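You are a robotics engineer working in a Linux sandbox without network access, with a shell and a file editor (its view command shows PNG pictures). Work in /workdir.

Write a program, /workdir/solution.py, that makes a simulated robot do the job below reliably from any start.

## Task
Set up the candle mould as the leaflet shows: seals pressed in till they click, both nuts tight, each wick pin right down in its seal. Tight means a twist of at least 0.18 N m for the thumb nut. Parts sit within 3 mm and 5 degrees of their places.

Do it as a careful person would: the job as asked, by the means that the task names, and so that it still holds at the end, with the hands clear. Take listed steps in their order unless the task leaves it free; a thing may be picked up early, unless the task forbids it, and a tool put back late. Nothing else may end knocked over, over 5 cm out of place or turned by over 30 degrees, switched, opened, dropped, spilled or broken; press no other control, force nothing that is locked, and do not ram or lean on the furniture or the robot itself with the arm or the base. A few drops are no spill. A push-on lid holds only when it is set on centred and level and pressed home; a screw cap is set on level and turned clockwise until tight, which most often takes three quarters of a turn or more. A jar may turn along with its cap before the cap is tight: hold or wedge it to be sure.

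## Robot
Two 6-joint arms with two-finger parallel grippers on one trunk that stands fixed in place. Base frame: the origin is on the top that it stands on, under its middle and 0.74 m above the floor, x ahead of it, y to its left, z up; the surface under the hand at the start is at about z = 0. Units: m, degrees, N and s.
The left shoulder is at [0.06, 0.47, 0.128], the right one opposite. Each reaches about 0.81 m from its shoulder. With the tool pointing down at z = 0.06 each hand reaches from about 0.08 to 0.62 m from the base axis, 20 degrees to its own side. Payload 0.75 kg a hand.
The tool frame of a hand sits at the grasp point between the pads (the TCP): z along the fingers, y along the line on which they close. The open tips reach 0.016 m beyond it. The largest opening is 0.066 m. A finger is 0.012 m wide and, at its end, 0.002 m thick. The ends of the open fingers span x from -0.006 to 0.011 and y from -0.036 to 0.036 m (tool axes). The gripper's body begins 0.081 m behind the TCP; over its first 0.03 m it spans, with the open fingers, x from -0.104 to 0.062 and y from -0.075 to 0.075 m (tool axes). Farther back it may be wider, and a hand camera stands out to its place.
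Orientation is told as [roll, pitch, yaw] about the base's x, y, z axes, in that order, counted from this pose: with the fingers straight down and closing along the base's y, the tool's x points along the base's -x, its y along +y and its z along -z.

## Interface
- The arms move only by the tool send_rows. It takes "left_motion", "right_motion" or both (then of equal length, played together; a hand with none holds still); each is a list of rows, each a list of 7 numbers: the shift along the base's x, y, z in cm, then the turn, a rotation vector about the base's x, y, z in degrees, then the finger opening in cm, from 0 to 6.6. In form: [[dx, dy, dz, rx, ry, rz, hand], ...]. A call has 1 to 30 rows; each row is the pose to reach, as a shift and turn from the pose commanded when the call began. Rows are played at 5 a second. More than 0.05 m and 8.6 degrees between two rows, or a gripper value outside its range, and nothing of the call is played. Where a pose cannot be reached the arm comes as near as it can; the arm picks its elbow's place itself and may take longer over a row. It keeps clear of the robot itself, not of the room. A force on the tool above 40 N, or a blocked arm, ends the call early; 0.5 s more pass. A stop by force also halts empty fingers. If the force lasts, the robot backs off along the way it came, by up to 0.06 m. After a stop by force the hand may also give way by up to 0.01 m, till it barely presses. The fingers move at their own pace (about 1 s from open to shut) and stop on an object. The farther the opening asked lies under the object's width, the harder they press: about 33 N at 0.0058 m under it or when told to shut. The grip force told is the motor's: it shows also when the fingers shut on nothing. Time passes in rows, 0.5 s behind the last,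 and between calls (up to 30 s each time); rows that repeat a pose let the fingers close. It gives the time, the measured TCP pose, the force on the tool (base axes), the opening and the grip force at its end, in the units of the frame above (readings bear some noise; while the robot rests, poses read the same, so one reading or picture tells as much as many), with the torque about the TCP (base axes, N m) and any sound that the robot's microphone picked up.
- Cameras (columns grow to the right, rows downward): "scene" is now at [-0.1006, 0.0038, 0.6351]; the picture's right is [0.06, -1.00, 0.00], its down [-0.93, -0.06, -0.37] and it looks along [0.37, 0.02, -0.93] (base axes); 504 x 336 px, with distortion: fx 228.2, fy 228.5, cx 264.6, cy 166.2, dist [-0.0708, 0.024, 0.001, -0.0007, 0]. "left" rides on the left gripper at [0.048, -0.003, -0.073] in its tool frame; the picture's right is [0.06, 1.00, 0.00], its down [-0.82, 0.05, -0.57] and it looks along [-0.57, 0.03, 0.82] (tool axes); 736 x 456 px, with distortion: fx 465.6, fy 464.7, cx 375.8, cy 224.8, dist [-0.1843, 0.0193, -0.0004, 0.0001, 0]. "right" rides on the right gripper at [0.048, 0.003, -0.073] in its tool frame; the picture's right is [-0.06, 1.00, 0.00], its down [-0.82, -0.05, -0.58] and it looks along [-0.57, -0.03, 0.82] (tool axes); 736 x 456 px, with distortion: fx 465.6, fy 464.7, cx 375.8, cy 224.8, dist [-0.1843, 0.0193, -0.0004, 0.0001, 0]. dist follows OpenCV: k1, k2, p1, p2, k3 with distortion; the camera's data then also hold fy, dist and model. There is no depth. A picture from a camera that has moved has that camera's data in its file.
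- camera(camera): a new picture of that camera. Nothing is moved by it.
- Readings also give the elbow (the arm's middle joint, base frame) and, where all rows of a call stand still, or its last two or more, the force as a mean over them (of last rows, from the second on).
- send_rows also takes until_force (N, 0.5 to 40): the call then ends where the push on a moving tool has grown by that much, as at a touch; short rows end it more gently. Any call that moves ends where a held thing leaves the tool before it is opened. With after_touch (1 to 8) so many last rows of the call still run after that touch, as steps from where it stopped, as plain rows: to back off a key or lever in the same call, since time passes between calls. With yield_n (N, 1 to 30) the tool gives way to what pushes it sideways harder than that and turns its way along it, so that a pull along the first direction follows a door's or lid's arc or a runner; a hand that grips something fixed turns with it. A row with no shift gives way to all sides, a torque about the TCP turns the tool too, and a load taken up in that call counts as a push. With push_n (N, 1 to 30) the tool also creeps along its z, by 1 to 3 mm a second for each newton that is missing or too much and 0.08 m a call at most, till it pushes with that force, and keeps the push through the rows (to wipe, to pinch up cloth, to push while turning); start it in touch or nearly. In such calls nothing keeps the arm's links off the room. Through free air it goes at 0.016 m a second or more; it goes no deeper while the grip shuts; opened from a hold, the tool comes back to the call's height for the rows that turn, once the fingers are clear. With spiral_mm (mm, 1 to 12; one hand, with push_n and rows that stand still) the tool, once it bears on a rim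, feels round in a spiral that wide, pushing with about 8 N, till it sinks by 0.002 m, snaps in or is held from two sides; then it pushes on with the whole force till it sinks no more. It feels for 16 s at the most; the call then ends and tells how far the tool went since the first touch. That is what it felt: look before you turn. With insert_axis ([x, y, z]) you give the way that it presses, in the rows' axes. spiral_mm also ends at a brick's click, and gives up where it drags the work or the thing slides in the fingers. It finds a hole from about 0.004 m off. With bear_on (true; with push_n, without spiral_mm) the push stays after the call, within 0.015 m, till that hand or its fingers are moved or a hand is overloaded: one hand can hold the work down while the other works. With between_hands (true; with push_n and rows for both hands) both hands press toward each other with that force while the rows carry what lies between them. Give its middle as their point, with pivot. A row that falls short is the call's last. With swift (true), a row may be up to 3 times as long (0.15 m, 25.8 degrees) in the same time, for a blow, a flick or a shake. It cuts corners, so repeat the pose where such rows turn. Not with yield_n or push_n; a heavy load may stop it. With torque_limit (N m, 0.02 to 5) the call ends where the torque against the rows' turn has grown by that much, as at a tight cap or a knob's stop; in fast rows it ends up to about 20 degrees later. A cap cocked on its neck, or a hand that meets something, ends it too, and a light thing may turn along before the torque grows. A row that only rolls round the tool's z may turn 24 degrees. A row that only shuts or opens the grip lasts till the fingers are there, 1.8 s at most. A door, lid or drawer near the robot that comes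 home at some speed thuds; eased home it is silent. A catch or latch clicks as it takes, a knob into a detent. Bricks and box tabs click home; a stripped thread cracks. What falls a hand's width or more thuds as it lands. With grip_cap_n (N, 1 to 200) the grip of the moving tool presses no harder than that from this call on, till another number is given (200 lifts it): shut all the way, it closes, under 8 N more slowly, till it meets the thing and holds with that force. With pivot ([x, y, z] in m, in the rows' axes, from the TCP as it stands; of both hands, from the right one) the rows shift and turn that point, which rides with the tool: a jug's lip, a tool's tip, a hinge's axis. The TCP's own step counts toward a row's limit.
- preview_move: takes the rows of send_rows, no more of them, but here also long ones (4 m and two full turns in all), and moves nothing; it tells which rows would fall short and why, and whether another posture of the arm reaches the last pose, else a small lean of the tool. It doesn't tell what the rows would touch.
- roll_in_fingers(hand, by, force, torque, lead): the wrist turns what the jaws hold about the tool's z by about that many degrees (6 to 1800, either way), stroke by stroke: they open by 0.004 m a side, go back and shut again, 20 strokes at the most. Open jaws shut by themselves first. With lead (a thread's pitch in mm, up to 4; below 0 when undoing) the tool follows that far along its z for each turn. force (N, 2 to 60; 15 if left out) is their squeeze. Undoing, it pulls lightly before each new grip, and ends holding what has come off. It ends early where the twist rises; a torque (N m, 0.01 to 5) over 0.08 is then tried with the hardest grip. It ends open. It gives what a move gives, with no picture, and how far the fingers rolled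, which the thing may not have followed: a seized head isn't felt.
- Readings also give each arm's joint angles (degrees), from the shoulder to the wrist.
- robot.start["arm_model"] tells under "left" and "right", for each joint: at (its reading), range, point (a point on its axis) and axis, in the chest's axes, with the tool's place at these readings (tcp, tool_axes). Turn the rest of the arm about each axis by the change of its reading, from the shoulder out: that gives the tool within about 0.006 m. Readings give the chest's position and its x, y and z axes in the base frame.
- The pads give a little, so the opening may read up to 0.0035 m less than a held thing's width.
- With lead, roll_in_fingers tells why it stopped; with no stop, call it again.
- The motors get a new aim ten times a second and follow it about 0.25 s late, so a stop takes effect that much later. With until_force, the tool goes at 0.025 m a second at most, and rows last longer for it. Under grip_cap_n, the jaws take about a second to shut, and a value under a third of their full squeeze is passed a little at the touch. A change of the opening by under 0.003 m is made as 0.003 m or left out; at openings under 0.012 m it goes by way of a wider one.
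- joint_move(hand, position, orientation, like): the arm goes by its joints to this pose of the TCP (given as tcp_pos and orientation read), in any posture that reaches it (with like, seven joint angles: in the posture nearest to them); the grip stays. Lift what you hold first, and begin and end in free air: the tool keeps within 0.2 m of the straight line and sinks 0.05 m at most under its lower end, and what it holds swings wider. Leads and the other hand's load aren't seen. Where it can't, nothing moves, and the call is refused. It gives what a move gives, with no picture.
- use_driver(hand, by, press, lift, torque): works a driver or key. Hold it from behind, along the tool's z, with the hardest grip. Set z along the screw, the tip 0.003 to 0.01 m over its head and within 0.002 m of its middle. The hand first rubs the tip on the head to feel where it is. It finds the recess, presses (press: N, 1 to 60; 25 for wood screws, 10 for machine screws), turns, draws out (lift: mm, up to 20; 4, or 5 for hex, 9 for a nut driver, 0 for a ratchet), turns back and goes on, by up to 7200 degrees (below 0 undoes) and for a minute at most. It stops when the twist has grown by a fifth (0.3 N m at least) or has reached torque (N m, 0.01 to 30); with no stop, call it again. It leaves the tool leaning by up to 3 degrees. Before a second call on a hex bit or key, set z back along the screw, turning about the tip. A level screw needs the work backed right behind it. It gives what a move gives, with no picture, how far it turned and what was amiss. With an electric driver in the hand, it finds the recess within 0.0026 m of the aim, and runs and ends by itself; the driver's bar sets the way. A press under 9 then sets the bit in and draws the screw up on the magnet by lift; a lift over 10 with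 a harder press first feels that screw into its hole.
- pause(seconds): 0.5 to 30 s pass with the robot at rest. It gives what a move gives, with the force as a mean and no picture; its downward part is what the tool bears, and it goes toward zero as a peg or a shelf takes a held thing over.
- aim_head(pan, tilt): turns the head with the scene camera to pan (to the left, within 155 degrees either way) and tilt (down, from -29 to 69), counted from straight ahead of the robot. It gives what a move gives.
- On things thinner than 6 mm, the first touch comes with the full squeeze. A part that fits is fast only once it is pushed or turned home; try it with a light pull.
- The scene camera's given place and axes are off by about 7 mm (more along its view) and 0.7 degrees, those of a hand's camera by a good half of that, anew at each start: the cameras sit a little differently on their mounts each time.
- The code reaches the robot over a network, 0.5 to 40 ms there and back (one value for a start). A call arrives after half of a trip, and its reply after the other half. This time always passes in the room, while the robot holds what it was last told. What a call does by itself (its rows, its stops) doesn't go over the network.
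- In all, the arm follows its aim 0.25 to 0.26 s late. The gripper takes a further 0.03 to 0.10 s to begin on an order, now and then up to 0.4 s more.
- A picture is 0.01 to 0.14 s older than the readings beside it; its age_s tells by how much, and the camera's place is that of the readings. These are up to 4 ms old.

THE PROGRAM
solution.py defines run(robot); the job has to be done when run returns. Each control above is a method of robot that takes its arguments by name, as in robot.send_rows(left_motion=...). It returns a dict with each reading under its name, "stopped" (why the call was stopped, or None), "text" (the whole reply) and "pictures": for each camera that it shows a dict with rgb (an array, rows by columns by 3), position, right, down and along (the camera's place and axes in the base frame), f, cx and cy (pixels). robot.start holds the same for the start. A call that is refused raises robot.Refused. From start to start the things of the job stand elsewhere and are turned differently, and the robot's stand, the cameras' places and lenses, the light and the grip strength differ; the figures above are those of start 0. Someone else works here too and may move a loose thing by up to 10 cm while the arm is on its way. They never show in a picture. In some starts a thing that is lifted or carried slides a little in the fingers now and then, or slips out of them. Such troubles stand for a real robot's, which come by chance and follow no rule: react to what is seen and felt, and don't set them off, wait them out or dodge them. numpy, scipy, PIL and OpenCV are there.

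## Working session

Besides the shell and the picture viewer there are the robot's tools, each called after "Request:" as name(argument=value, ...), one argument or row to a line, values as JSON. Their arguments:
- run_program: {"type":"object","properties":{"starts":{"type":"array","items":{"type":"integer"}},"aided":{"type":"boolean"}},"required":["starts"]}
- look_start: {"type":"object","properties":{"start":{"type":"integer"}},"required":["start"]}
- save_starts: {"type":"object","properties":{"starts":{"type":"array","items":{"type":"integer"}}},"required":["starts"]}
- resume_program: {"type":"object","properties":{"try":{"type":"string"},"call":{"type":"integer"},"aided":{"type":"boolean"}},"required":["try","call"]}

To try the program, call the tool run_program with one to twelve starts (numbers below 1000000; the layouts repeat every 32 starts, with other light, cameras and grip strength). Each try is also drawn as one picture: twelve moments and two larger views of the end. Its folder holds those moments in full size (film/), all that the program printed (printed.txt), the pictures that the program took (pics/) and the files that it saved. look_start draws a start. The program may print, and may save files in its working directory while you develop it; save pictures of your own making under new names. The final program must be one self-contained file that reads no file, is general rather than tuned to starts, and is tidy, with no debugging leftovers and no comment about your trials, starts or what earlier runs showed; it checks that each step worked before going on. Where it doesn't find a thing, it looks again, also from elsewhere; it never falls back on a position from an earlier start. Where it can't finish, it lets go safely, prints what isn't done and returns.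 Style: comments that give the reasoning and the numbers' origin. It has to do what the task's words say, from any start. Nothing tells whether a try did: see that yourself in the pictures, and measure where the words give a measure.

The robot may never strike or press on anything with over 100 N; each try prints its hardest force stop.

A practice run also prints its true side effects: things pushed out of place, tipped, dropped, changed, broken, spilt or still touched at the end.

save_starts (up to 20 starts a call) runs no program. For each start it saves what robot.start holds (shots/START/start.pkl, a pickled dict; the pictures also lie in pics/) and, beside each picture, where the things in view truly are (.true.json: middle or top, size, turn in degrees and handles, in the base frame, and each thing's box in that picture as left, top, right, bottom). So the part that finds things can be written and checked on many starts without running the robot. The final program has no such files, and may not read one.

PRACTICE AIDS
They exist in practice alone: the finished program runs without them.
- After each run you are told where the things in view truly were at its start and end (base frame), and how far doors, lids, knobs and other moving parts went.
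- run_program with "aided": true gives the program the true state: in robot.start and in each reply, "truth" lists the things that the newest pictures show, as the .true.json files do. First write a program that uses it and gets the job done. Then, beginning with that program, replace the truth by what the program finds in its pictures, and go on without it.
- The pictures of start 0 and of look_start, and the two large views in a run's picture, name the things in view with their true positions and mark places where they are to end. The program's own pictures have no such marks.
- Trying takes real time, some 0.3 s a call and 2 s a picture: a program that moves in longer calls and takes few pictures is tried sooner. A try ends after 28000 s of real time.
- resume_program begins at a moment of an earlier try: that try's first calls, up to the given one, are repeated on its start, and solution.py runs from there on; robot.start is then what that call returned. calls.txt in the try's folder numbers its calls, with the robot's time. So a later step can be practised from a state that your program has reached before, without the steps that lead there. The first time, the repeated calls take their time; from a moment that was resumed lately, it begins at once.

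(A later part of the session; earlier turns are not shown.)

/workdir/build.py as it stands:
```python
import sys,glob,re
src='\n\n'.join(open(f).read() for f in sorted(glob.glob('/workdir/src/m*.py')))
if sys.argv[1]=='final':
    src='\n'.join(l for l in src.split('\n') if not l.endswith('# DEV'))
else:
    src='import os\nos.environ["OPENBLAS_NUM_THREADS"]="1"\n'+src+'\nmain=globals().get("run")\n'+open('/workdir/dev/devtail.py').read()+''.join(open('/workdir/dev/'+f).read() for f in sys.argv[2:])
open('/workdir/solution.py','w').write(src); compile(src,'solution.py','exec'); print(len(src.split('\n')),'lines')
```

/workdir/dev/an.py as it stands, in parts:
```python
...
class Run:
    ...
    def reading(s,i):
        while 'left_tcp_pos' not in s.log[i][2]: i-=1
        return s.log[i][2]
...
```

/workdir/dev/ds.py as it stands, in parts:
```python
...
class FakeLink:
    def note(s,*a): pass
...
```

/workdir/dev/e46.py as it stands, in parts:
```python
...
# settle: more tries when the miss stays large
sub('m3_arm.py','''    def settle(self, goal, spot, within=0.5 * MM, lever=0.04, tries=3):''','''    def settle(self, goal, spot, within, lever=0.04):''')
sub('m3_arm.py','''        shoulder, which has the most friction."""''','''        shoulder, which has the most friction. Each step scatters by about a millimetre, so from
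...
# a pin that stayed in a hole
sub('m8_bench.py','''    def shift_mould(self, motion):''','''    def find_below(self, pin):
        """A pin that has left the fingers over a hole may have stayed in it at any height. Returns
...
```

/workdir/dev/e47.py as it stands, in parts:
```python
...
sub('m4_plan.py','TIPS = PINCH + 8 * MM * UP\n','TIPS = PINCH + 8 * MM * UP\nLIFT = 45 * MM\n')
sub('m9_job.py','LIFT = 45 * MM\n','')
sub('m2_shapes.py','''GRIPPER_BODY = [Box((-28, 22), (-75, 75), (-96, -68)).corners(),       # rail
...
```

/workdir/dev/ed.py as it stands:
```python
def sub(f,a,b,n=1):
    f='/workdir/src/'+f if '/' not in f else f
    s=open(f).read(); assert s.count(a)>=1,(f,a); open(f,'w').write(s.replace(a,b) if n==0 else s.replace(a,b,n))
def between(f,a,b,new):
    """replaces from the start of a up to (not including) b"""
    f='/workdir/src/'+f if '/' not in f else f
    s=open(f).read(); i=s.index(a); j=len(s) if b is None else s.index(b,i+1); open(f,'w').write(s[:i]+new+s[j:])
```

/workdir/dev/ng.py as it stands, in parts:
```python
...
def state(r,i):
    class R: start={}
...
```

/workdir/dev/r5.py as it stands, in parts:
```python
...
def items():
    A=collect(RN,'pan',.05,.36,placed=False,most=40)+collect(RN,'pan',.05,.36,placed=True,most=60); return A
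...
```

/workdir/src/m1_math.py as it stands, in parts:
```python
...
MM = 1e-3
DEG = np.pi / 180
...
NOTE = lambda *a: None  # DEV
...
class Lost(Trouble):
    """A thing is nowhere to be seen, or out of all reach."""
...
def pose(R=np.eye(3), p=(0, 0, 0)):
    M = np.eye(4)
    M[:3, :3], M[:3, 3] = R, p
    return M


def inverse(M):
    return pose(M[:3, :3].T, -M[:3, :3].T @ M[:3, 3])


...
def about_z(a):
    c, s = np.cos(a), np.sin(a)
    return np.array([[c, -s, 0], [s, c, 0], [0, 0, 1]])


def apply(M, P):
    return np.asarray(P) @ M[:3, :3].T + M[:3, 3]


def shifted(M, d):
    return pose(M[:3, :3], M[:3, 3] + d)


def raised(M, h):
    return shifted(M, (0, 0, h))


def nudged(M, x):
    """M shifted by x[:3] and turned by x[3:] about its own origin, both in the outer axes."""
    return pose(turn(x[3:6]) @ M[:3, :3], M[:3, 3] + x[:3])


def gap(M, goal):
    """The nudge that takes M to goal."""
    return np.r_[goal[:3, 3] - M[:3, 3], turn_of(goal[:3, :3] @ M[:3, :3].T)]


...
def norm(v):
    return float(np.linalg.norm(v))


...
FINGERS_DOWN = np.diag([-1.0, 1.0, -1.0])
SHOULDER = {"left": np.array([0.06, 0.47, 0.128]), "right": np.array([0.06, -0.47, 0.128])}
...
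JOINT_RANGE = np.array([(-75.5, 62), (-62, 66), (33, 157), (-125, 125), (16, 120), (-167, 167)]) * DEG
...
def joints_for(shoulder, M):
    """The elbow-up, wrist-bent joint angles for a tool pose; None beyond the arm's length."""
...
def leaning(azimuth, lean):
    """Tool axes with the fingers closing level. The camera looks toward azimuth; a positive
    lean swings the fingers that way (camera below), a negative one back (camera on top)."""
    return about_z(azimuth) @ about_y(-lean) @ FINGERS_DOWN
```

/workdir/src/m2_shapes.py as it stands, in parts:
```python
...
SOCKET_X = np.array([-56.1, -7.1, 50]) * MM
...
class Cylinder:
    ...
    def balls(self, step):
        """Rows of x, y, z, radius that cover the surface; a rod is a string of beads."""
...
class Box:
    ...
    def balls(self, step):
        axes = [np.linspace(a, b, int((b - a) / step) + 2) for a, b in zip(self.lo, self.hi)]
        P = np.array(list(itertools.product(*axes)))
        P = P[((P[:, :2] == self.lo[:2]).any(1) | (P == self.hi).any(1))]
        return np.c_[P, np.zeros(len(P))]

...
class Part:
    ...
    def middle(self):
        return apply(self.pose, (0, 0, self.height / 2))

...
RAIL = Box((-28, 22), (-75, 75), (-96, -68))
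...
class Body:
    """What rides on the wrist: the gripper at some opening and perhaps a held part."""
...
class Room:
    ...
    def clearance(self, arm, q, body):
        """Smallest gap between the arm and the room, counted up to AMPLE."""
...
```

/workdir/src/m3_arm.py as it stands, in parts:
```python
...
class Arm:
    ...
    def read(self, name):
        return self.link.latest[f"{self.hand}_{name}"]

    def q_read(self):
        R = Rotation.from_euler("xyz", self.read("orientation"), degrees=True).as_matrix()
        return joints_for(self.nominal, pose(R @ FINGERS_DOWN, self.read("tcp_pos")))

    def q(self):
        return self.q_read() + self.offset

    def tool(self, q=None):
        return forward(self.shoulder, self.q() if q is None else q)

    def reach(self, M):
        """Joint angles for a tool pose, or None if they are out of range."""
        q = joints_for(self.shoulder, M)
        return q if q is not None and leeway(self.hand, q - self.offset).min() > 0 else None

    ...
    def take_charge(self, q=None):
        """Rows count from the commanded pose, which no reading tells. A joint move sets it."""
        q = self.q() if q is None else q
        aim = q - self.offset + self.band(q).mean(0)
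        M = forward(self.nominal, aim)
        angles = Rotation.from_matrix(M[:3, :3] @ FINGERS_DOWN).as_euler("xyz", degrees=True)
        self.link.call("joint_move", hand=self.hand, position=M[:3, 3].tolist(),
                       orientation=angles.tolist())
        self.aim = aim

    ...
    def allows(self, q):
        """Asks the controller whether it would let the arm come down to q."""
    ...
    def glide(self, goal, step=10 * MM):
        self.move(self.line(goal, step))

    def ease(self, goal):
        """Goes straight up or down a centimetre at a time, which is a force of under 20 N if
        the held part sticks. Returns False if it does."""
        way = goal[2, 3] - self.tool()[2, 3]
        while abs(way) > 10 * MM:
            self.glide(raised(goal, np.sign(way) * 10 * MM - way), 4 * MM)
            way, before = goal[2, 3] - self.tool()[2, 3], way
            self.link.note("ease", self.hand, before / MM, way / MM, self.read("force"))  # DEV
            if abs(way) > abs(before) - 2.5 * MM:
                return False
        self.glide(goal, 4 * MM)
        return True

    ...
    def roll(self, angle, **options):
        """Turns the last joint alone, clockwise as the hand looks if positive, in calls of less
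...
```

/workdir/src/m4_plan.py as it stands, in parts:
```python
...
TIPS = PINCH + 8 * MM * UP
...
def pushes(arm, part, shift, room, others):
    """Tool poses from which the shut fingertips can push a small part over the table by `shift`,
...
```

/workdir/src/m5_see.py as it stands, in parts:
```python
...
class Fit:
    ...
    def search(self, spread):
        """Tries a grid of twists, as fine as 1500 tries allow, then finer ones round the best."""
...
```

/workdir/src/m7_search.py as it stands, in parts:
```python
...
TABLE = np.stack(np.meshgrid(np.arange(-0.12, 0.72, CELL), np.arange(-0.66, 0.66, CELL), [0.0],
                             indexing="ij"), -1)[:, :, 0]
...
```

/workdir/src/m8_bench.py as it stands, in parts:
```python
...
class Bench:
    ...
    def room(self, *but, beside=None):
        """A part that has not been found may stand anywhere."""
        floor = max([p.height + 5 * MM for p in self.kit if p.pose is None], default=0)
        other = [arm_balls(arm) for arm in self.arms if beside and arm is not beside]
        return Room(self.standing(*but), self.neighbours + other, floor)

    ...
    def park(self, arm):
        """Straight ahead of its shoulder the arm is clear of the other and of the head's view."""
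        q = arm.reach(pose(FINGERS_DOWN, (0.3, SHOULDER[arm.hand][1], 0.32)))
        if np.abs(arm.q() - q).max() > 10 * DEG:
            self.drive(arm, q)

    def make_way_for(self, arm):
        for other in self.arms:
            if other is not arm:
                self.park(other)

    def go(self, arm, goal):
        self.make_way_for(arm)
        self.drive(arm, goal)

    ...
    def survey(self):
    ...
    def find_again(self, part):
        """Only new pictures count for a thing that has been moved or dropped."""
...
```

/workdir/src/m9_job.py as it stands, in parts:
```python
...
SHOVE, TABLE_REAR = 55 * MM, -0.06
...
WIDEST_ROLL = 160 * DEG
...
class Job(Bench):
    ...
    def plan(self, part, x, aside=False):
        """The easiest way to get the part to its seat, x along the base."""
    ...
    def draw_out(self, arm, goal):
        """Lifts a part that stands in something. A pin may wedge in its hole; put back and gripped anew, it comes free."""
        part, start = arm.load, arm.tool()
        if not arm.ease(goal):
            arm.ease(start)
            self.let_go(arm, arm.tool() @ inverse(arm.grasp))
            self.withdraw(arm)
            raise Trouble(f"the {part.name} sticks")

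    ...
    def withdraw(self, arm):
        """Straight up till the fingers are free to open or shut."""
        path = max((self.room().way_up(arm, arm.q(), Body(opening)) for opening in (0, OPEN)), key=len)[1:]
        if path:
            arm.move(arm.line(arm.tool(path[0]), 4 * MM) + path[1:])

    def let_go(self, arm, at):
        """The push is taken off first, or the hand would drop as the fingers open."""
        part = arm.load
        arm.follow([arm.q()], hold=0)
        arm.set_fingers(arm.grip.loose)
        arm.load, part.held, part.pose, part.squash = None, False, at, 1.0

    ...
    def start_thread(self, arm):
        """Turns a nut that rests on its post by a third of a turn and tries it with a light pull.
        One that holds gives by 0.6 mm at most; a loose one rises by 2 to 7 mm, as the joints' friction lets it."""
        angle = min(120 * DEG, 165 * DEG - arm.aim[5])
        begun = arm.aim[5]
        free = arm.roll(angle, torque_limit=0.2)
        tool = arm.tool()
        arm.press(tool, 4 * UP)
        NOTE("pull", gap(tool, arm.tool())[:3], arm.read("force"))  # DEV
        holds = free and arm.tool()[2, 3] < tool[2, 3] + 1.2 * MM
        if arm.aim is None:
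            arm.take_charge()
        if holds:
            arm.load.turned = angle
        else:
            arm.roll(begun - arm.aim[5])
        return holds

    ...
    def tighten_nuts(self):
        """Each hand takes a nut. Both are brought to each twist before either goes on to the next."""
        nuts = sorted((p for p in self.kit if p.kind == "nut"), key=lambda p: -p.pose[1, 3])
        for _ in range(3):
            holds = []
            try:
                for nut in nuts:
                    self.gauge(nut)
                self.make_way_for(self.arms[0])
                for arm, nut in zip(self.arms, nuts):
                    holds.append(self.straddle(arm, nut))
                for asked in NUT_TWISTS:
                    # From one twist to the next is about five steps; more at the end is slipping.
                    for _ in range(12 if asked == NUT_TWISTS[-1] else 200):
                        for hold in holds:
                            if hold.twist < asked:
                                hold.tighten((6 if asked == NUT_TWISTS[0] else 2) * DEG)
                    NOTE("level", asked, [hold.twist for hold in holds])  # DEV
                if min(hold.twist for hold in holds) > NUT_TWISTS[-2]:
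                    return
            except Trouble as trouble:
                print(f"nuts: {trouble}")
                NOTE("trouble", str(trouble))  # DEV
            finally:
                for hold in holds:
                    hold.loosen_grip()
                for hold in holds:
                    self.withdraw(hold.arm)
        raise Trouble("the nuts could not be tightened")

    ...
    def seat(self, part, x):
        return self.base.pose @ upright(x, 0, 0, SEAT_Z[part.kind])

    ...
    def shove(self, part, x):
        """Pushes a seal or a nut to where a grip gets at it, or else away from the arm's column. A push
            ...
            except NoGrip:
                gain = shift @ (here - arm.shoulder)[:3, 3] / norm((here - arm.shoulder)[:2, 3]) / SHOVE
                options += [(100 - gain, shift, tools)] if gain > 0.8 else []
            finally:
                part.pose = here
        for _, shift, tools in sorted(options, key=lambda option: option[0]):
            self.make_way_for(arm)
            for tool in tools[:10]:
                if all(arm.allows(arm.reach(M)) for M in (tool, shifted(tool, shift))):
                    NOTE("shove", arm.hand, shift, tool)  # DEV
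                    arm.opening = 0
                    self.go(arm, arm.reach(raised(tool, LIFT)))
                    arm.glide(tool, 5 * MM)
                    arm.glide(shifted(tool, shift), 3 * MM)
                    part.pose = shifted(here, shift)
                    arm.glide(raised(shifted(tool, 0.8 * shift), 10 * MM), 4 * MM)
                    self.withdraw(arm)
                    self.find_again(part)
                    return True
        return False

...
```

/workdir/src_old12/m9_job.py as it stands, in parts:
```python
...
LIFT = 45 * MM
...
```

```bash
cd /workdir/dev && cat > e48.py <<'E'
from ed import *
sub('m3_arm.py','''        return joints_for(self.nominal, pose(R @ FINGERS_DOWN, self.read("tcp_pos")))
''','''        q = joints_for(self.nominal, pose(R @ FINGERS_DOWN, self.read("tcp_pos")))
        return np.delete(self.read("joint angles"), 2) * DEG if q is None else q
''')
sub('m3_arm.py','''    def q_read(self):
''','''    def q_read(self):
        """The tool's pose is told more finely than the joints, but says little of a straight elbow.
        The third of the seven joints told stays at zero."""
''')
sub('m3_arm.py','''                       orientation=angles.tolist())
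''','''                       orientation=angles.tolist(), like=np.insert(aim / DEG, 2, 0).tolist())
''')
between('m3_arm.py','    def ease(self, goal):','            self.link.note("ease"','''    def ease(self, goal, steer=0.0):
        """Goes straight up or down a centimetre at a time, which is a force of under 20 N if
        the held part sticks. Returns False if it does. Friction may keep the hand up to 3 mm
        to one side of its way; each step makes up for the share `steer` of that."""
        way, trim = goal[2, 3] - self.tool()[2, 3], np.zeros(2)
        while abs(way) > 10 * MM:
            self.glide(shifted(goal, (*trim, np.sign(way) * 10 * MM - way)), 4 * MM)
            trim = np.clip(trim + steer * gap(self.tool(), goal)[:2], -3 * MM, 3 * MM)
            way, before = goal[2, 3] - self.tool()[2, 3], way
''')
sub('m8_bench.py','''            arm.take_charge()
        for arm in self.arms:
            self.park(arm)
            fit_mount''','''            # Rows can't steer a straight elbow; 3 cm nearer to the shoulder it is bent by some 40 degrees.
            inward = (arm.shoulder - arm.tool())[:3, 3] * (1, 1, 0)
            stretched = arm.q()[2] < JOINT_RANGE[2, 0]
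            arm.take_charge(arm.reach(shifted(arm.tool(), 0.03 * inward / norm(inward))) if stretched else None)
        for arm in self.arms:
            self.park(arm)
            fit_mount''')
between('m9_job.py','        if not arm.ease(goal):','            self.let_go(arm, arm.tool() @ inverse(arm.grasp))','''        if not arm.ease(goal, 0.6 * (part.kind == "pin")):
            arm.ease(start)
            # A nut sticks where its thread has taken after all.
            if part.kind == "nut" and not arm.grip.lean:
                arm.roll(-min(120 * DEG, WIDEST_ROLL + arm.q()[5]))
''')
sub('m9_job.py','''for M in (tool, shifted(tool, shift))):''','''for M in (raised(tool, LIFT), tool, shifted(tool, shift))):''')
sub('m9_job.py','''                    self.go(arm, arm.reach(raised(tool, LIFT)))
''','''                    # The way in is over the push's far end, where the arm has more room.
                    self.go(arm, arm.reach(raised(shifted(tool, shift), LIFT)))
                    arm.glide(raised(tool, LIFT), 6 * MM)
''')
sub('m9_job.py','''    except Trouble as trouble:
        print(f"Stopped''','''    except Exception as trouble:
        # Whatever has gone wrong, the hands still have to let go safely.
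        print(f"Stopped''')
E
python3 e48.py && cat > mkx21.py <<'E'
from ng import *
import base64
r=Run('047_start160'); job,j=state(r,102)
for k in (0,2): p=job.kit[k]; p.pose=job.seat(p,SOCKET_X[k]); p.placed=True
S=dict(parts=[(p.pose,p.placed) for p in [job.base,job.leaflet,job.block]+job.kit],arms=[(a.offset,a.shoulder,a.mount) for a in job.arms])
open('x21.py','w').write('''
def main(robot):
    import base64
    job=Job(robot)
    if robot.start["right_joint angles"][3]<20 or robot.start["left_joint angles"][3]<20:
        job.find_from_head=lambda part: (_ for _ in ()).throw(Lost("enough"))
        try: job.survey()
        except Lost as t: print(t,[(a.q()/DEG).round(1) for a in job.arms])
        return
    S=pickle.loads(base64.b64decode(%r))
    for p,(at,placed) in zip([job.base,job.leaflet,job.block]+job.kit,S["parts"]): p.pose,p.placed=at,placed
    for a,(o,s,m) in zip(job.arms,S["arms"]): a.offset,a.shoulder,a.mount=o,s,m; a.take_charge()
    x,y=job.base.pose[:2,3]; job.area=(np.abs(TABLE[..., 0] - x) < 0.36) & (np.abs(TABLE[..., 1] - y) < 0.53); job.neighbours=[Box((-200, 300), (-800, -515), (0, 110)).balls(0.02) + (x, y, 0, 0)]
    for a in job.arms: job.park(a)
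    robot.aim_head(pan=0,tilt=58)
    part=job.kit[1]
    try:
        print(job.shove(part,SOCKET_X[1]),part.pose[:3,3]); print(job.plan(part,SOCKET_X[1]).cost)
    except Trouble as t: print('stopped',t)
'''%base64.b64encode(pickle.dumps(S)))
print(job.kit[1].pose[:3,3],r.log[0][2]['right_joint angles'],r.log[0][2]['left_joint angles'])
E
python3 mkx21.py && cd .. && python3 build.py dev x21.py
```

```text
[ 0.    0.34 -0.  ] [0.1, -3.9, 0.0, 91.8, -0.1, 93.0, -0.1] [51.5, 14.8, 0.0, 66.6, 0.0, 99.5, 51.3]
2611 lines
```

```bash
cd /workdir/dev && python3 - <<'E'
from ed import *
sub('m8_bench.py','''            arm.take_charge(arm.reach(shifted(arm.tool(), 0.03 * inward / norm(inward))) if stretched else None)
''','''            arm.take_charge(joints_for(arm.shoulder, shifted(arm.tool(), 0.03 * stretched * inward / norm(inward))))
''')
E
cd .. && python3 build.py dev x21.py
```

```text
2611 lines
```

Request:
run_program(
  starts=[155,160],
)

```text
start 155: the program ran to its end; ended at 8 s after 6 calls; force stops 0; side effects: none; picture: runs/050_start155/film.png
truly, at the start (base frame, m): small mould tube middle [0.406, 0.094, 0.038], turned -139.0 degrees; medium mould tube middle [0.42, 0.199, 0.038], turned 86.0 degrees; large mould tube middle [0.364, 0.508, 0.038], turned 25.0 degrees; pouring pan middle [0.192, -0.236, 0.011], turned -95.0 degrees; wick bridge middle [0.382, -0.232, 0.008], turned -86.0 degrees; wick pin middle [0.435, 0.385, 0.072], turned -90.0 degrees; wick pin middle [0.436, 0.34, 0.072], turned -90.0 degrees; wick pin middle [0.436, 0.295, 0.072], turned -90.0 degrees; small seal middle [0.151, 0.278, 0.014], turned -51.0 degrees; medium seal middle [0.34, 0.403, 0.014], turned -136.0 degrees; large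 seal middle [0.14, 0.186, 0.014], turned -77.0 degrees; thumb nut middle [0.475, -0.083, 0.008], turned -48.0 degrees; thumb nut middle [0.444, -0.201, 0.008], turned -175.0 degrees; mould base middle [0.305, 0.07, 0.076], turned -90.0 degrees; mould leaflet middle [0.594, 0.171, 0.133], turned -89.0 degrees
truly, at the end (base frame, m): small mould tube middle [0.406, 0.094, 0.038], turned -139.0 degrees; medium mould tube middle [0.42, 0.199, 0.038], turned 86.0 degrees; large mould tube middle [0.364, 0.508, 0.038], turned 25.0 degrees; pouring pan middle [0.192, -0.236, 0.011], turned -95.0 degrees; wick bridge middle [0.382, -0.232, 0.008], turned -86.0 degrees; wick pin middle [0.435, 0.385, 0.072], turned -90.0 degrees; wick pin middle [0.436, 0.34, 0.072], turned -90.0 degrees; wick pin middle [0.436, 0.295, 0.072], turned -90.0 degrees; small seal middle [0.151, 0.278, 0.014], turned -51.0 degrees; medium seal middle [0.34, 0.403, 0.014], turned -136.0 degrees; large seal middle [0.14, 0.186, 0.014], turned -77.0 degrees; thumb nut middle [0.475, -0.083, 0.008], turned -48.0 degrees; thumb nut middle [0.444, -0.201, 0.008], turned -175.0 degrees; grooved post middle [0.255, -0.461, 0.055], turned 90.0 degrees; grooved post middle [0.255, -0.507, 0.055], turned 90.0 degrees; grooved post middle [0.255, -0.553, 0.055], turned 90.0 degrees
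enough [array([ -0.2, -19.9,  93.5,  -0.1, 106.5,  -0.2]), array([ -0.8, -19.8,  92.6,   0. , 107. ,  -0.8])]
real 10 cpu 2 calls 7

start 160: the program ran to its end; ended at 42 s after 29 calls; force stops 0; side effects: none; picture: runs/050_start160/film.png
truly, at the start (base frame, m): small mould tube middle [0.332, 0.099, 0.038], turned -56.0 degrees; medium mould tube middle [0.269, 0.177, 0.038], turned 49.0 degrees; large mould tube middle [0.505, 0.273, 0.038], turned 147.0 degrees; pouring pan middle [0.03, -0.262, 0.011], turned -29.0 degrees; wick bridge middle [0.176, -0.35, 0.008], turned -90.0 degrees; wick pin middle [0.336, 0.284, 0.072], turned -90.0 degrees; wick pin middle [0.336, 0.24, 0.072], turned -90.0 degrees; wick pin middle [0.336, 0.194, 0.072], turned -90.0 degrees; small seal middle [0.06, 0.167, 0.014], turned 89.0 degrees; medium seal middle [-0.003, 0.341, 0.014], turned -164.0 degrees; large seal middle [0.156, 0.136, 0.014], turned -25.0 degrees; thumb nut middle [0.299, -0.17, 0.008], turned 157.0 degrees; thumb nut middle [0.275, -0.352, 0.008], turned 80.0 degrees; amber pane middle [0.285, -0.56, 0.044], turned 0.0 degrees; amber pane middle [0.285, -0.608, 0.044], turned 0.0 degrees; mould leaflet middle [0.484, -0.054, 0.133], turned -95.0 degrees
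truly, at the end (base frame, m): small mould tube middle [0.332, 0.099, 0.038], turned -56.0 degrees; medium mould tube middle [0.269, 0.177, 0.038], turned 49.0 degrees; large mould tube middle [0.505, 0.273, 0.038], turned 147.0 degrees; pouring pan middle [0.03, -0.262, 0.011], turned -29.0 degrees; wick bridge middle [0.176, -0.35, 0.008], turned -90.0 degrees; wick pin middle [0.336, 0.284, 0.072], turned -90.0 degrees; wick pin middle [0.336, 0.24, 0.072], turned -90.0 degrees; wick pin middle [0.336, 0.194, 0.072], turned -90.0 degrees; small seal middle [0.06, 0.167, 0.014], turned 89.0 degrees; medium seal middle [-0.003, 0.341, 0.014], turned -164.0 degrees; large seal middle [0.156, 0.136, 0.014], turned -25.0 degrees; thumb nut middle [0.299, -0.17, 0.008], turned 157.0 degrees; thumb nut middle [0.275, -0.352, 0.008], turned 80.0 degrees; amber pane middle [0.285, -0.56, 0.044], turned 0.0 degrees; amber pane middle [0.285, -0.608, 0.044], turned 0.0 degrees; grooved post middle [0.155, -0.561, 0.055], turned 90.0 degrees
False [ 0.    0.34 -0.  ]
stopped no grip gets the medium seal to its seat
real 91 cpu 35 calls 30
```

```bash
cd /workdir/dev && cat > q24.py <<'E'
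from ng import *
r=Run('050_start160'); RP=RAIL.balls(.01)[:,:3]
for i,(name,k,rep) in enumerate(r.log):
    if name=='preview_move':
        rd=r.reading(i); R=Rotation.from_euler('xyz',rd['left_orientation'],degrees=True).as_matrix()
        M0=pose(R@FINGERS_DOWN,rd['left_tcp_pos']); row=np.array(k['left_motion'][-1]); M=nudged(M0,np.r_[row[:3]/100,row[3:6]*DEG])
        q=joints_for(pose(p=SHOULDER['left']),M); P=apply(M,RP)
        d=np.linalg.norm(P[:,:2]-SHOULDER['left'][:2],axis=1)
        print(i,(q/DEG).round(0),M[:3,3].round(3),'rail %.0f at z %.0f'%(d.min()/MM,P[d.argmin(),2]/MM),{a:b for a,b in rep.items() if 'short' in a or 'posture' in a or 'lean' in a})
    else: print(i,name)
E
python3 q24.py; grep -n "RAIL\b" ../src/m2_shapes.py; sed -n '/^RAIL/,/^class Room/p' ../src/m2_shapes.py
```

```text
0 start
1 joint_move
2 joint_move
3 send_rows
4 send_rows
5 aim_head
6 [-74.  10. 151. -45.  74. 166.] [-0.04  0.34  0.04] rail 86 at z 91 {'left hand would fall short': "row 9 (row 9: the arm would meet the robot's body; short by 0.028 m and 7.0 degrees; no clear posture reaches the last pose from here)"}
7 [-72.   1. 155. -49.  66. -22.] [-0.04  0.33  0.03] rail 86 at z 99 {'left hand would fall short': "row 9 (row 9: the arm would meet the robot's body; short by 0.032 m and 7.0 degrees; no clear posture reaches the last pose from here)"}
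8 [-71.  10. 151. -48.  74. 165.] [-0.04  0.33  0.04] rail 93 at z 95 {'left hand would fall short': "row 9 (row 9: the arm would meet the robot's body; short by 0.024 m and 6.0 degrees; no clear posture reaches the last pose from here)"}
9 [-74.  -1. 156. -50.  66. 156.] [-0.04  0.33  0.04] rail 85 at z 96 {'left hand would fall short': "row 9 (row 9: the arm would meet the robot's body; short by 0.031 m and 8.0 degrees; no clear posture reaches the last pose from here)"}
10 [-72.   3. 153. -49.  67. -23.] [-0.04  0.31  0.03] rail 98 at z 94 {'left hand would fall short': "row 9 (row 9: the arm would meet the robot's body; short by 0.018 m and 4.0 degrees; no clear posture reaches the last pose from here; it does with the tool turned by [17.0, 18.0, -17.0] degrees about the base axes)"}
11 [-71.  -1. 156. -52.  65. 155.] [-0.04  0.31  0.04] rail 90 at z 83 {'left hand would fall short': "row 9 (row 9: the arm would meet the robot's body; short by 0.028 m and 7.0 degrees; no clear posture reaches the last pose from here; it does with the tool turned by [15.0, 20.0, -17.0] degrees about the base axes)"}
12 [-71.  11. 148. -48.  75. 164.] [-0.04  0.31  0.04] rail 104 at z 91 {'left hand would fall short': "row 9 (row 9: the arm would meet the robot's body; short by 0.011 m and 3.0 degrees; no clear posture reaches the last pose from here; it does with the tool turned by [8.0, 9.0, -10.0] degrees about the base axes)"}
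13 [-71.   5. 150. -47.  68. -23.] [-0.03  0.3   0.03] rail 107 at z 95 {'left hand would fall short': "row 9 (row 9: the arm would meet the robot's body; short by 0.007 m and 2.0 degrees; no clear posture reaches the last pose from here; it does with the tool turned by [8.0, 9.0, -8.0] degrees about the base axes)"}
14 [-72.   2. 151. -48.  68. 155.] [-0.03  0.3   0.04] rail 106 at z 110 {'left hand would fall short': "row 9 (row 9: the arm would meet the robot's body; short by 0.005 m and 1.0 degrees; no clear posture reaches the last pose from here; it does with the tool turned by [8.0, 9.0, -8.0] degrees about the base axes)"}
15 [-70.  13. 146. -46.  76. 163.] [-0.03  0.3   0.04] rail 113 at z 91 {}
16 [-55.  61.  44. -52. 108. 120.] [ 0.22 -0.02  0.05] rail 456 at z 106 {}
17 [-71.   8. 145. -42.  72. -23.] [-0.01  0.29  0.03] rail 119 at z 89 {}
18 [-56.  57.  48. -45. 103. -60.] [ 0.22 -0.02  0.04] rail 455 at z 104 {}
19 [-62.  -5. 147. -21.  88.  44.] [0.03 0.37 0.08] rail 117 at z 133 {'left hand would fall short': "row 9 (row 9: the arm would meet the robot's body; short by 0.033 m and 5.0 degrees; no clear posture reaches the last pose from here)"}
20 [ -62.   -1.  145.  -20.   91. -133.] [0.04 0.37 0.08] rail 115 at z 140 {'left hand would fall short': "row 9 (row 9: the arm would meet the robot's body; short by 0.029 m and 6.0 degrees; no clear posture reaches the last pose from here)"}
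21 [ -60.   -0.  144.  -22.   90. -134.] [0.04 0.36 0.08] rail 122 at z 133 {'left hand would fall short': "row 9 (row 9: the arm would meet the robot's body; short by 0.02 m and 4.0 degrees; no clear posture reaches the last pose from here)"}
22 [ -61.   -5.  145.  -22.   88. -136.] [0.04 0.36 0.08] rail 117 at z 144 {'left hand would fall short': "row 9 (row 9: the arm would meet the robot's body; short by 0.019 m and 3.0 degrees; no clear posture reaches the last pose from here)"}
23 [ -56.   -1.  146.  -23.   90. -135.] [0.04 0.36 0.08] rail 117 at z 126 {'left hand would fall short': "row 9 (row 9: the arm would meet the robot's body; short by 0.023 m and 4.0 degrees; no clear posture reaches the last pose from here)"}
24 [-60.  -3. 144. -24.  88.  42.] [0.04 0.35 0.08] rail 132 at z 126 {'left hand would fall short': "row 9 (row 9: the arm would meet the robot's body; short by 0.014 m and 2.0 degrees; no clear posture reaches the last pose from here)"}
25 [ -59.    1.  143.  -22.   91. -134.] [0.04 0.35 0.08] rail 129 at z 140 {'left hand would fall short': "row 9 (row 9: the arm would meet the robot's body; short by 0.013 m and 3.0 degrees; no clear posture reaches the last pose from here; it does with the tool turned by [-20.0, -21.0, 7.0] degrees about the base axes)"}
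26 [ -56.   -0.  144.  -23.   90. -135.] [0.04 0.35 0.08] rail 124 at z 126 {'left hand would fall short': "row 9 (row 9: the arm would meet the robot's body; short by 0.015 m and 3.0 degrees; no clear posture reaches the last pose from here)"}
27 [ -57.   -5.  145.  -23.   88. -137.] [0.04 0.35 0.08] rail 119 at z 137 {'left hand would fall short': "row 9 (row 9: the arm would meet the robot's body; short by 0.014 m and 3.0 degrees; no clear posture reaches the last pose from here)"}
28 [-73.   9. 143. -26.  78. -14.] [0.01 0.34 0.03] rail 107 at z 89 {'left hand would fall short': "row 9 (row 9: the arm would meet the robot's body; short by 0.025 m and 4.0 degrees; no clear posture reaches the last pose from here)"}
29 [-74.   6. 144. -26.  78. 165.] [0.01 0.34 0.04] rail 99 at z 98 {'left hand would fall short': "row 9 (row 9: the arm would meet the robot's body; short by 0.021 m and 4.0 degrees; no clear posture reaches the last pose from here)"}
163:RAIL = Box((-28, 22), (-75, 75), (-96, -68))
164:GRIPPER_BODY = [RAIL.corners(),
RAIL = Box((-28, 22), (-75, 75), (-96, -68))
GRIPPER_BODY = [RAIL.corners(),
                Box((-40, 22), (-25, 25), (-190, -96)).corners(),      # motors
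                Box((22, 62), (-11, 11), (-92, -70)).corners(),        # hand camera
                Box((-104, -40), (-23, 23), (-137, -90)).corners()]    # bracket opposite
OPEN = 66 * MM
AMPLE = 40 * MM
# On its way the arm strays from the planned path by up to a centimetre.
MARGIN = 18 * MM


class Body:
    """What rides on the wrist: the gripper at some opening and perhaps a held part."""
    cache = {}

    def __init__(self, opening, held=None, grasp=None):
        key = round(opening / MM)
        if key not in self.cache:
            pieces = [(piece + (0, key * MM / 2, 0)) * (1, side, 1)
                      for piece in (FINGER_TIP, FINGER) for side in (1, -1)] + GRIPPER_BODY
            self.cache[key] = pieces, [planes_of(p) for p in pieces]
        pieces, planes = self.cache[key]
        if held is not None:
            load = [apply(inverse(grasp), s.corners()) for s in held.solids]
            pieces, planes = pieces + load, planes + [planes_of(p) for p in load]
        self.corners, self.planes = np.vstack(pieces), np.vstack(planes).astype(np.float32)
        self.starts = np.cumsum([0] + [len(p) for p in planes[:-1]])
        self.lo, self.hi = self.corners.min(0) - AMPLE, self.corners.max(0) + AMPLE


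class Room:
```

```bash
cd /workdir/dev && cat > e49.py <<'E'
from ed import *
between('m4_plan.py','def pushes(',None,'''def pushes(arm, part, shift, room, others):
    """Ways in which the shut fingertips can push a small part over the table by `shift`, those with
    the most room for the hand first. Each is a list of tool poses: down at the far end, closely
    back over the part, down behind it, and the push. `others` is the room without the part."""
    way, corners, body, found = shift / norm(shift), apply(part.pose, part.corners), Body(0), []
    back, top = part.middle() - way * ((part.middle() - corners) @ way).max(), corners[:, 2].max()
    back[2] = 0.7 * top
    rail, hop = RAIL.balls(0.02)[:, :3], top - back[2] + 7 * MM
    for lean, azimuth, roll in itertools.product((5, 25, 45, 50, 55), range(0, 360, 5), range(0, 360, 30)):
        R = leaning(azimuth * DEG, lean * DEG) @ about_z(roll * DEG)
        # Fingers that lean over the part have to begin farther back.
        for behind in (5 * MM, 10 * MM, 16 * MM):
            tool = pose(R, back - behind * way - R @ TIPS)
            # preview_move refuses poses with the rail within about 12 cm of the waist's axis.
            spare = np.linalg.norm((apply(tool, rail) - arm.shoulder[:3, 3])[:, :2], axis=1).min() - 0.115
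            if spare < 0 or arm.reach(tool) is None:
                break
            stops = [raised(shifted(tool, share * shift), up) for share, up in ((1, LIFT), (1, hop), (0.5, hop), (0, hop), (0, 0), (1, 0))]
            path = [arm.reach(stop) for stop in stops]
            if any(q is None for q in path) or np.abs(np.diff(path, axis=0)).max() > 0.7:
                break
            if room.clearance(arm, path[4], body) > 2 * MM:
                laden = Body(0, part, inverse(raised(part.pose, 5 * MM)) @ tool)
                if min([room.clearance(arm, q, body) for q in path[:4]] + [others.clearance(arm, q, laden) for q in path[4:]]) > 2 * MM:
                    found.append((lean / 5000 + behind - min(spare, 15 * MM), stops))
                break
        if len(found) > 30:
            break
    return [stops for _, stops in sorted(found, key=lambda item: item[0])]
''')
between('m9_job.py','            tools = pushes(','    def make_room_for','''            ways = pushes(arm, part, shift, room, others) if here[0, 3] + shift[0] > TABLE_REAR else []
            try:
                part.pose = shifted(here, shift)
                options += [(self.plan(part, x).cost, shift, ways)] if ways else []
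            except NoGrip:
                gain = shift @ (here - arm.shoulder)[:3, 3] / norm((here - arm.shoulder)[:2, 3]) / SHOVE
                options += [(100 - gain, shift, ways)] if gain > 0.8 else []
            finally:
                part.pose = here
        for _, shift, ways in sorted(options, key=lambda option: option[0]):
            self.make_way_for(arm)
            for stops in ways[:10]:
                if all(arm.allows(arm.reach(stops[k])) for k in (3, 4, 0, 5)):
                    NOTE("shove", arm.hand, shift, stops[4])  # DEV
                    arm.opening = 0
                    self.go(arm, arm.reach(stops[0]))
                    for stop in stops[1:]:
                        arm.glide(stop, 3 * MM)
                    part.pose = shifted(here, shift)
                    arm.glide(raised(shifted(stops[-1], -0.2 * shift), 10 * MM), 4 * MM)
                    self.withdraw(arm)
                    self.find_again(part)
                    return True
        return False

''')
E
python3 e49.py && cd .. && python3 build.py dev x21.py
```

```text
2611 lines
```

Request:
run_program(
  starts=[160],
)

```text
start 160: the program ran to its end; ended at 46 s after 28 calls; force stops 0; side effects: none; picture: runs/051_start160/film.png
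truly, at the start (base frame, m): small mould tube middle [0.332, 0.099, 0.038], turned -56.0 degrees; medium mould tube middle [0.269, 0.177, 0.038], turned 49.0 degrees; large mould tube middle [0.505, 0.273, 0.038], turned 147.0 degrees; pouring pan middle [0.03, -0.262, 0.011], turned -29.0 degrees; wick bridge middle [0.176, -0.35, 0.008], turned -90.0 degrees; wick pin middle [0.336, 0.284, 0.072], turned -90.0 degrees; wick pin middle [0.336, 0.24, 0.072], turned -90.0 degrees; wick pin middle [0.336, 0.194, 0.072], turned -90.0 degrees; small seal middle [0.06, 0.167, 0.014], turned 89.0 degrees; medium seal middle [-0.003, 0.341, 0.014], turned -164.0 degrees; large seal middle [0.156, 0.136, 0.014], turned -25.0 degrees; thumb nut middle [0.299, -0.17, 0.008], turned 157.0 degrees; thumb nut middle [0.275, -0.352, 0.008], turned 80.0 degrees; amber pane middle [0.285, -0.56, 0.044], turned 0.0 degrees; amber pane middle [0.285, -0.608, 0.044], turned 0.0 degrees; mould leaflet middle [0.484, -0.054, 0.133], turned -95.0 degrees
truly, at the end (base frame, m): small mould tube middle [0.332, 0.099, 0.038], turned -56.0 degrees; medium mould tube middle [0.269, 0.177, 0.038], turned 49.0 degrees; large mould tube middle [0.505, 0.273, 0.038], turned 147.0 degrees; pouring pan middle [0.03, -0.262, 0.011], turned -29.0 degrees; wick bridge middle [0.176, -0.35, 0.008], turned -90.0 degrees; wick pin middle [0.336, 0.284, 0.072], turned -90.0 degrees; wick pin middle [0.336, 0.24, 0.072], turned -90.0 degrees; wick pin middle [0.336, 0.194, 0.072], turned -90.0 degrees; small seal middle [0.06, 0.167, 0.014], turned 89.0 degrees; medium seal middle [-0.003, 0.341, 0.014], turned -164.0 degrees; large seal middle [0.156, 0.136, 0.014], turned -25.0 degrees; thumb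 nut middle [0.299, -0.17, 0.008], turned 157.0 degrees; thumb nut middle [0.275, -0.352, 0.008], turned 80.0 degrees; amber pane middle [0.285, -0.56, 0.044], turned 0.0 degrees; amber pane middle [0.285, -0.608, 0.044], turned 0.0 degrees; grooved post middle [0.155, -0.561, 0.055], turned 90.0 degrees
False [ 0.    0.34 -0.  ]
stopped no grip gets the medium seal to its seat
real 96 cpu 39 calls 29
```

```bash
cd /workdir/dev && sed -i 's/050_start160/051_start160/' q24.py && python3 q24.py | tail -14
```

```text
15 [-70.  13. 146. -46.  76. 163.] [-0.03  0.3   0.04] rail 113 at z 91 {}
16 [-55.  61.  44. -52. 108. 120.] [ 0.22 -0.02  0.05] rail 456 at z 106 {}
17 [-71.   8. 145. -42.  72. -23.] [-0.01  0.29  0.03] rail 119 at z 89 {}
18 [-56.  57.  48. -45. 103. -60.] [ 0.22 -0.02  0.04] rail 455 at z 104 {}
19 [-62.   1. 148. -22.  80.  47.] [0.03 0.37 0.05] rail 117 at z 103 {'left hand would fall short': "row 9 (row 9: the arm would meet the robot's body; short by 0.03 m and 5.0 degrees; no clear posture reaches the last pose from here)"}
20 [ -62.    6.  146.  -21.   83. -130.] [0.03 0.37 0.05] rail 115 at z 110 {'left hand would fall short': "row 9 (row 9: the arm would meet the robot's body; short by 0.023 m and 4.0 degrees; no clear posture reaches the last pose from here)"}
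21 [ -61.    1.  147.  -22.   81. -133.] [0.04 0.36 0.05] rail 117 at z 114 {'left hand would fall short': "row 9 (row 9: the arm would meet the robot's body; short by 0.015 m and 3.0 degrees; no clear posture reaches the last pose from here)"}
22 [-58.   2. 148. -22.  80.  46.] [0.04 0.36 0.05] rail 120 at z 97 {'left hand would fall short': "row 9 (row 9: the arm would meet the robot's body; short by 0.022 m and 3.0 degrees; no clear posture reaches the last pose from here)"}
23 [-60.   3. 146. -24.  81.  45.] [0.04 0.35 0.05] rail 132 at z 97 {'left hand would fall short': "row 9 (row 9: the arm would meet the robot's body; short by 0.007 m and 1.0 degrees; no clear posture reaches the last pose from here; it does with the tool turned by [18.0, 23.0, -7.0] degrees about the base axes)"}
24 [ -59.    7.  144.  -22.   84. -131.] [0.04 0.35 0.05] rail 129 at z 110 {'left hand would fall short': "row 9 (row 9: the arm would meet the robot's body; short by 0.004 m and 1.0 degrees; another posture of the arm reaches the last pose)"}
25 [ -56.    6.  145.  -23.   83. -132.] [0.04 0.35 0.05] rail 124 at z 96 {'left hand would fall short': "row 9 (row 9: the arm would meet the robot's body; short by 0.008 m and 1.0 degrees; no clear posture reaches the last pose from here; it does with the tool turned by [18.0, 23.0, -7.0] degrees about the base axes)"}
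26 [ -57.    2.  147.  -23.   81. -134.] [0.04 0.35 0.05] rail 120 at z 107 {'left hand would fall short': "row 9 (row 9: the arm would meet the robot's body; short by 0.01 m and 2.0 degrees; no clear posture reaches the last pose from here)"}
27 [-73.   9. 143. -26.  78. -14.] [0.01 0.34 0.03] rail 107 at z 89 {'left hand would fall short': "row 9 (row 9: the arm would meet the robot's body; short by 0.025 m and 4.0 degrees; no clear posture reaches the last pose from here)"}
28 [-74.   6. 144. -26.  78. 165.] [0.01 0.34 0.04] rail 99 at z 98 {'left hand would fall short': "row 9 (row 9: the arm would meet the robot's body; short by 0.021 m and 4.0 degrees; no clear posture reaches the last pose from here)"}
```

```bash
cd /workdir/dev && cat > q25.py <<'E'
from ng import *
import re
D=[]
for run in ['047_start160','050_start160','051_start160','046_start160','045_start160']:
    try: r=Run(run)
    except Exception: continue
    for i,(name,k,rep) in enumerate(r.log):
        if name=='preview_move' and 'left_motion' in k:
            rd=r.reading(i); R=Rotation.from_euler('xyz',rd['left_orientation'],degrees=True).as_matrix()
            M0=pose(R@FINGERS_DOWN,rd['left_tcp_pos']); row=np.array(k['left_motion'][-1]); M=nudged(M0,np.r_[row[:3]/100,row[3:6]*DEG])
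            if norm(M[:2,3]-SHOULDER['left'][:2])>0.22: continue
            t=rep.get('left hand would fall short',''); m=re.search(r'row 9: the arm would meet.*?short by ([\d.]+)',t)
            if t and not m: continue
            D.append((M,float(m.group(1)) if m else 0))
print(len(D)); S=SHOULDER['left']
y=np.array([d[1] for d in D])/MM
best=[]
for x in (-60,-30,0,30):
 for half in (0,25,50,75):
  for z in (0,-20,-40,-60,-82,-110,-140):
   for top in (0.06,0.128,0.2):
    f=[]
    for M,_ in D:
        P=apply(M,np.array([(x,t*half,z) for t in np.linspace(-1,1,7)])*MM)
        f.append(np.sqrt(((P[:,:2]-S[:2])**2).sum(1)+np.maximum(P[:,2]-top,0)**2).min()/MM)
    f=np.array(f); k=y>0; A=np.c_[f[k],np.ones(k.sum())]; c=np.linalg.lstsq(A,y[k],rcond=None)[0]
    e=np.maximum(c[0]*f+c[1],0)-y; best.append((e.std(),x,half,z,top,-c[1]/c[0],c[0],f))
best.sort(key=lambda b:b[0])
for b in best[:6]: print(np.round(b[:7],2))
f=best[0][7]
print([(int(a),int(b)) for a,b in sorted(zip(f,y))])
E
python3 q25.py
```

```text
52
[  4.62   0.    25.   -82.     0.2  167.61  -1.02]
[  4.62   0.    25.   -82.     0.13 167.62  -1.02]
[  6.     0.    25.   -82.     0.06 174.72  -0.84]
[  6.44   0.    25.   -60.     0.06 166.13  -0.85]
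[  6.49   0.    25.   -60.     0.13 166.56  -0.79]
[  6.49   0.    25.   -60.     0.2  166.56  -0.79]
[(128, 42), (135, 31), (135, 31), (136, 32), (136, 32), (137, 22), (138, 28), (138, 28), (140, 27), (140, 28), (140, 28), (142, 27), (142, 33), (143, 30), (144, 24), (144, 24), (145, 29), (146, 23), (146, 22), (147, 23), (147, 18), (147, 19), (147, 18), (148, 15), (149, 17), (150, 14), (150, 10), (152, 6), (152, 20), (152, 21), (152, 21), (154, 15), (155, 8), (155, 5), (156, 11), (156, 25), (156, 11), (156, 25), (156, 5), (156, 5), (157, 9), (157, 14), (157, 7), (157, 7), (158, 7), (159, 13), (159, 4), (166, 0), (166, 0), (173, 0), (173, 0), (174, 0)]
```

```bash
cd /workdir/dev && cat > e50.py <<'E'
from ed import *
sub('m4_plan.py','''    rail, hop = RAIL.balls(0.02)[:, :3], top - back[2] + 7 * MM
''','''    hub, hop = np.array([(0, -25, -82), (0, 0, -82), (0, 25, -82)]) * MM, top - back[2] + 7 * MM
''')
sub('m4_plan.py','''            # preview_move refuses poses with the rail within about 12 cm of the waist's axis.
            spare = np.linalg.norm((apply(tool, rail) - arm.shoulder[:3, 3])[:, :2], axis=1).min() - 0.115
''','''            # preview_move refuses poses with the middle of the gripper's rail within 16.5 cm of the waist's axis.
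            spare = np.linalg.norm((apply(tool, hub) - arm.shoulder[:3, 3])[:, :2], axis=1).min() - 0.165
''')
sub('m4_plan.py','(5, 25, 45, 50, 55)','(5, 25, 35, 45, 55)')
E
python3 e50.py && cd .. && python3 build.py dev x21.py && cd dev && cat > q26.py <<'E'
from ng import *
r=Run('047_start160'); job,j=state(r,102)
for k in (0,2): p=job.kit[k]; p.pose=job.seat(p,SOCKET_X[k]); p.placed=True
part=job.kit[1]; arm=job.arms[0]; print(part.pose[:3,3])
hub=np.array([(0, -25, -82), (0, 0, -82), (0, 25, -82)]) * MM
rail=lambda M: np.linalg.norm(apply(M,hub)[:,:2]-SHOULDER['left'][:2],axis=1).min()/MM
job.link.latest=r.reading(104)
job.allowed=lambda s: rail(s.tool)>165 or s.arm.hand!='left'
here,room,others=part.pose,job.room(),job.room(part)
for az in range(0,360,15):
    shift=SHOVE*about_z(az*DEG)[:,0]
    if here[0,3]+shift[0]<TABLE_REAR: continue
    t=time.time(); W=pushes(arm,part,shift,room,others)
    part.pose=shifted(here,shift)
    try: c=job.plan(part,SOCKET_X[1]).cost
    except NoGrip: c=None
    part.pose=here
    print(az,len(W),c,[((arm.reach(w[4])/DEG).round(0).tolist(),[int(rail(s)) for s in w]) for w in W[:1]],'%.1fs'%(time.time()-t))
E
timeout 200 python3 q26.py
```

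```text
2611 lines
[ 0.    0.34 -0.  ]
0 0 3.9048800294870345 [] 1.8s
15 0 None [] 1.8s
30 0 None [] 2.1s
45 0 None [] 2.2s
60 0 None [] 2.5s
75 0 None [] 2.6s
90 0 None [] 2.7s
105 0 None [] 2.8s
120 0 None [] 2.7s
135 0 None [] 2.5s
150 9 None [([-68.0, 13.0, 138.0, -23.0, 81.0, -133.0], [161, 161, 176, 192, 192, 161])] 2.3s
165 6 None [([-64.0, 12.0, 140.0, -24.0, 80.0, -133.0], [161, 161, 169, 181, 181, 161])] 2.2s
180 3 None [([-63.0, 11.0, 141.0, -23.0, 80.0, -133.0], [168, 168, 170, 175, 175, 168])] 5.2s
195 1 None [([-63.0, 10.0, 143.0, -23.0, 79.0, -132.0], [176, 176, 171, 168, 168, 176])] 1.7s
210 0 None [] 1.6s
225 0 6.697006387929158 [] 1.6s
240 0 4.4350736519234815 [] 1.6s
255 0 3.459224438991096 [] 1.6s
270 0 3.0273597258293377 [] 1.6s
285 0 2.714878037366088 [] 1.5s
300 0 2.4206908588836016 [] 1.6s
315 0 2.5005076009878917 [] 1.7s
330 0 2.3718296723322285 [] 1.7s
345 0 2.4603563942739326 [] 1.8s
```

```bash
cd /workdir/dev && python3 - <<'E'
from ed import *
sub('m4_plan.py','(5, 25, 35, 45, 55)','(5, 25, 45, 55, 60, 65, 70)')
E
cd .. && python3 build.py dev x21.py && cd dev && sed -i 's/^for az in range(0,360,15):/for L,az in itertools.product([float(sys.argv[1])],range(225,376,15)):/; s/shift=SHOVE\*/shift=L*MM*/' q26.py && sed -i "s/\[int(rail(s)) for s in w\])/[int(rail(s)) for s in w],round(180-tilt_of(w[0])\/DEG))/" q26.py && (timeout 200 python3 q26.py 55 > a55.txt & timeout 200 python3 q26.py 35 > a35.txt; wait; cat a55.txt a35.txt)
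```

```text
2611 lines
[ 0.    0.34 -0.  ]
225 0 6.697006387929158 [] 1.4s
240 0 4.4350736519234815 [] 1.4s
255 0 3.459224438991096 [] 1.4s
270 0 3.0273597258293377 [] 1.4s
285 0 2.714878037366088 [] 1.5s
300 0 2.4206908588836016 [] 1.5s
315 0 2.5005076009878917 [] 1.4s
330 0 2.3718296723322285 [] 1.3s
345 0 2.4603563942739326 [] 1.5s
360 0 3.9048800294870345 [] 1.8s
375 0 None [] 1.6s
[ 0.    0.34 -0.  ]
225 0 6.996265879612668 [] 1.7s
240 0 6.908673737914542 [] 1.4s
255 0 4.352286243510444 [] 2.0s
270 0 4.314094937688337 [] 2.0s
285 0 4.311825318184801 [] 2.1s
300 0 3.133807583413685 [] 1.8s
315 0 2.9804722022738184 [] 1.5s
330 0 3.0525771482105664 [] 1.5s
345 0 None [] 1.6s
360 0 None [] 1.6s
375 0 None [] 1.8s
```

```bash
cd /workdir/dev && cat > q27.py <<'E'
from ng import *
r=Run('047_start160'); job,j=state(r,102)
for k in (0,2): p=job.kit[k]; p.pose=job.seat(p,SOCKET_X[k]); p.placed=True
part=job.kit[1]; arm=job.arms[0]; print(part.pose[:3,3],arm.offset/DEG,arm.shoulder[:3,3])
hub=np.array([(0, -25, -82), (0, 0, -82), (0, 25, -82)]) * MM
room,others=job.room(),job.room(part); corners=apply(part.pose,part.corners); body=Body(0)
for az in (195,210,225,240,270,300,330):
    way=about_z(az*DEG)[:,0]; back=part.middle() - way * ((part.middle() - corners) @ way).max(); back[2]=.02
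    best=[]
    for lean,azi,roll,behind in itertools.product(range(40,81,5),range(60,200,5),range(0,360,30),(5,10,16)):
        R = leaning(azi * DEG, lean * DEG) @ about_z(roll * DEG); tool = pose(R, back - behind*MM * way - R @ TIPS)
        sp=np.linalg.norm((apply(tool, hub) - arm.shoulder[:3, 3])[:, :2], axis=1).min()
        if sp<.163: continue
        q=arm.reach(tool)
        if q is None: continue
        L=0
        while L<60 and arm.reach(shifted(tool,(L+5)*MM*way)) is not None: L+=5
        best.append((L,round(room.clearance(arm,q,body)/MM,1),lean,azi,roll,behind,int(sp/MM),(q/DEG).round(0).tolist()))
    print(az,len(best),sorted([b for b in best if b[1]>2])[-2:],sorted(best)[-1:])
E
timeout 100 python3 q27.py
```

```text
[ 0.    0.34 -0.  ] [-0.84 -0.08 -0.06  0.9  -2.26 -0.96] [0.06 0.47 0.13]
195 1274 [(60, 9.9, 60, 140, 30, 16, 170, [-63.0, 15.0, 139.0, -20.0, 84.0, -160.0]), (60, 10.0, 60, 145, 30, 16, 164, [-59.0, 15.0, 140.0, -21.0, 83.0, -160.0])] [(60, 10.0, 60, 145, 30, 16, 164, [-59.0, 15.0, 140.0, -21.0, 83.0, -160.0])]
210 883 [(60, 4.7, 65, 140, 30, 10, 164, [-63.0, 19.0, 139.0, -21.0, 85.0, -158.0]), (60, 4.7, 65, 140, 30, 16, 163, [-62.0, 19.0, 139.0, -20.0, 85.0, -158.0])] [(60, 4.7, 65, 140, 30, 16, 163, [-62.0, 19.0, 139.0, -20.0, 85.0, -158.0])]
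225 531 [(25, 3.3, 60, 130, 30, 10, 165, [-71.0, 15.0, 140.0, -18.0, 84.0, -159.0]), (30, 3.0, 65, 130, 30, 10, 168, [-70.0, 19.0, 138.0, -18.0, 86.0, -158.0])] [(60, -7.5, 60, 145, 240, 5, 163, [-62.0, 14.0, 143.0, -24.0, 80.0, 50.0])]
240 268 [] [(60, -7.5, 60, 140, 240, 5, 163, [-66.0, 14.0, 143.0, -23.0, 81.0, 50.0])]
270 63 [] [(60, -7.5, 60, 135, 240, 5, 163, [-72.0, 14.0, 143.0, -24.0, 80.0, 50.0])]
300 46 [] [(60, -8.9, 60, 135, 240, 5, 165, [-75.0, 14.0, 143.0, -26.0, 80.0, 49.0])]
330 113 [] [(60, -5.7, 60, 140, 270, 5, 164, [-75.0, 14.0, 144.0, -30.0, 79.0, 77.0])]
```

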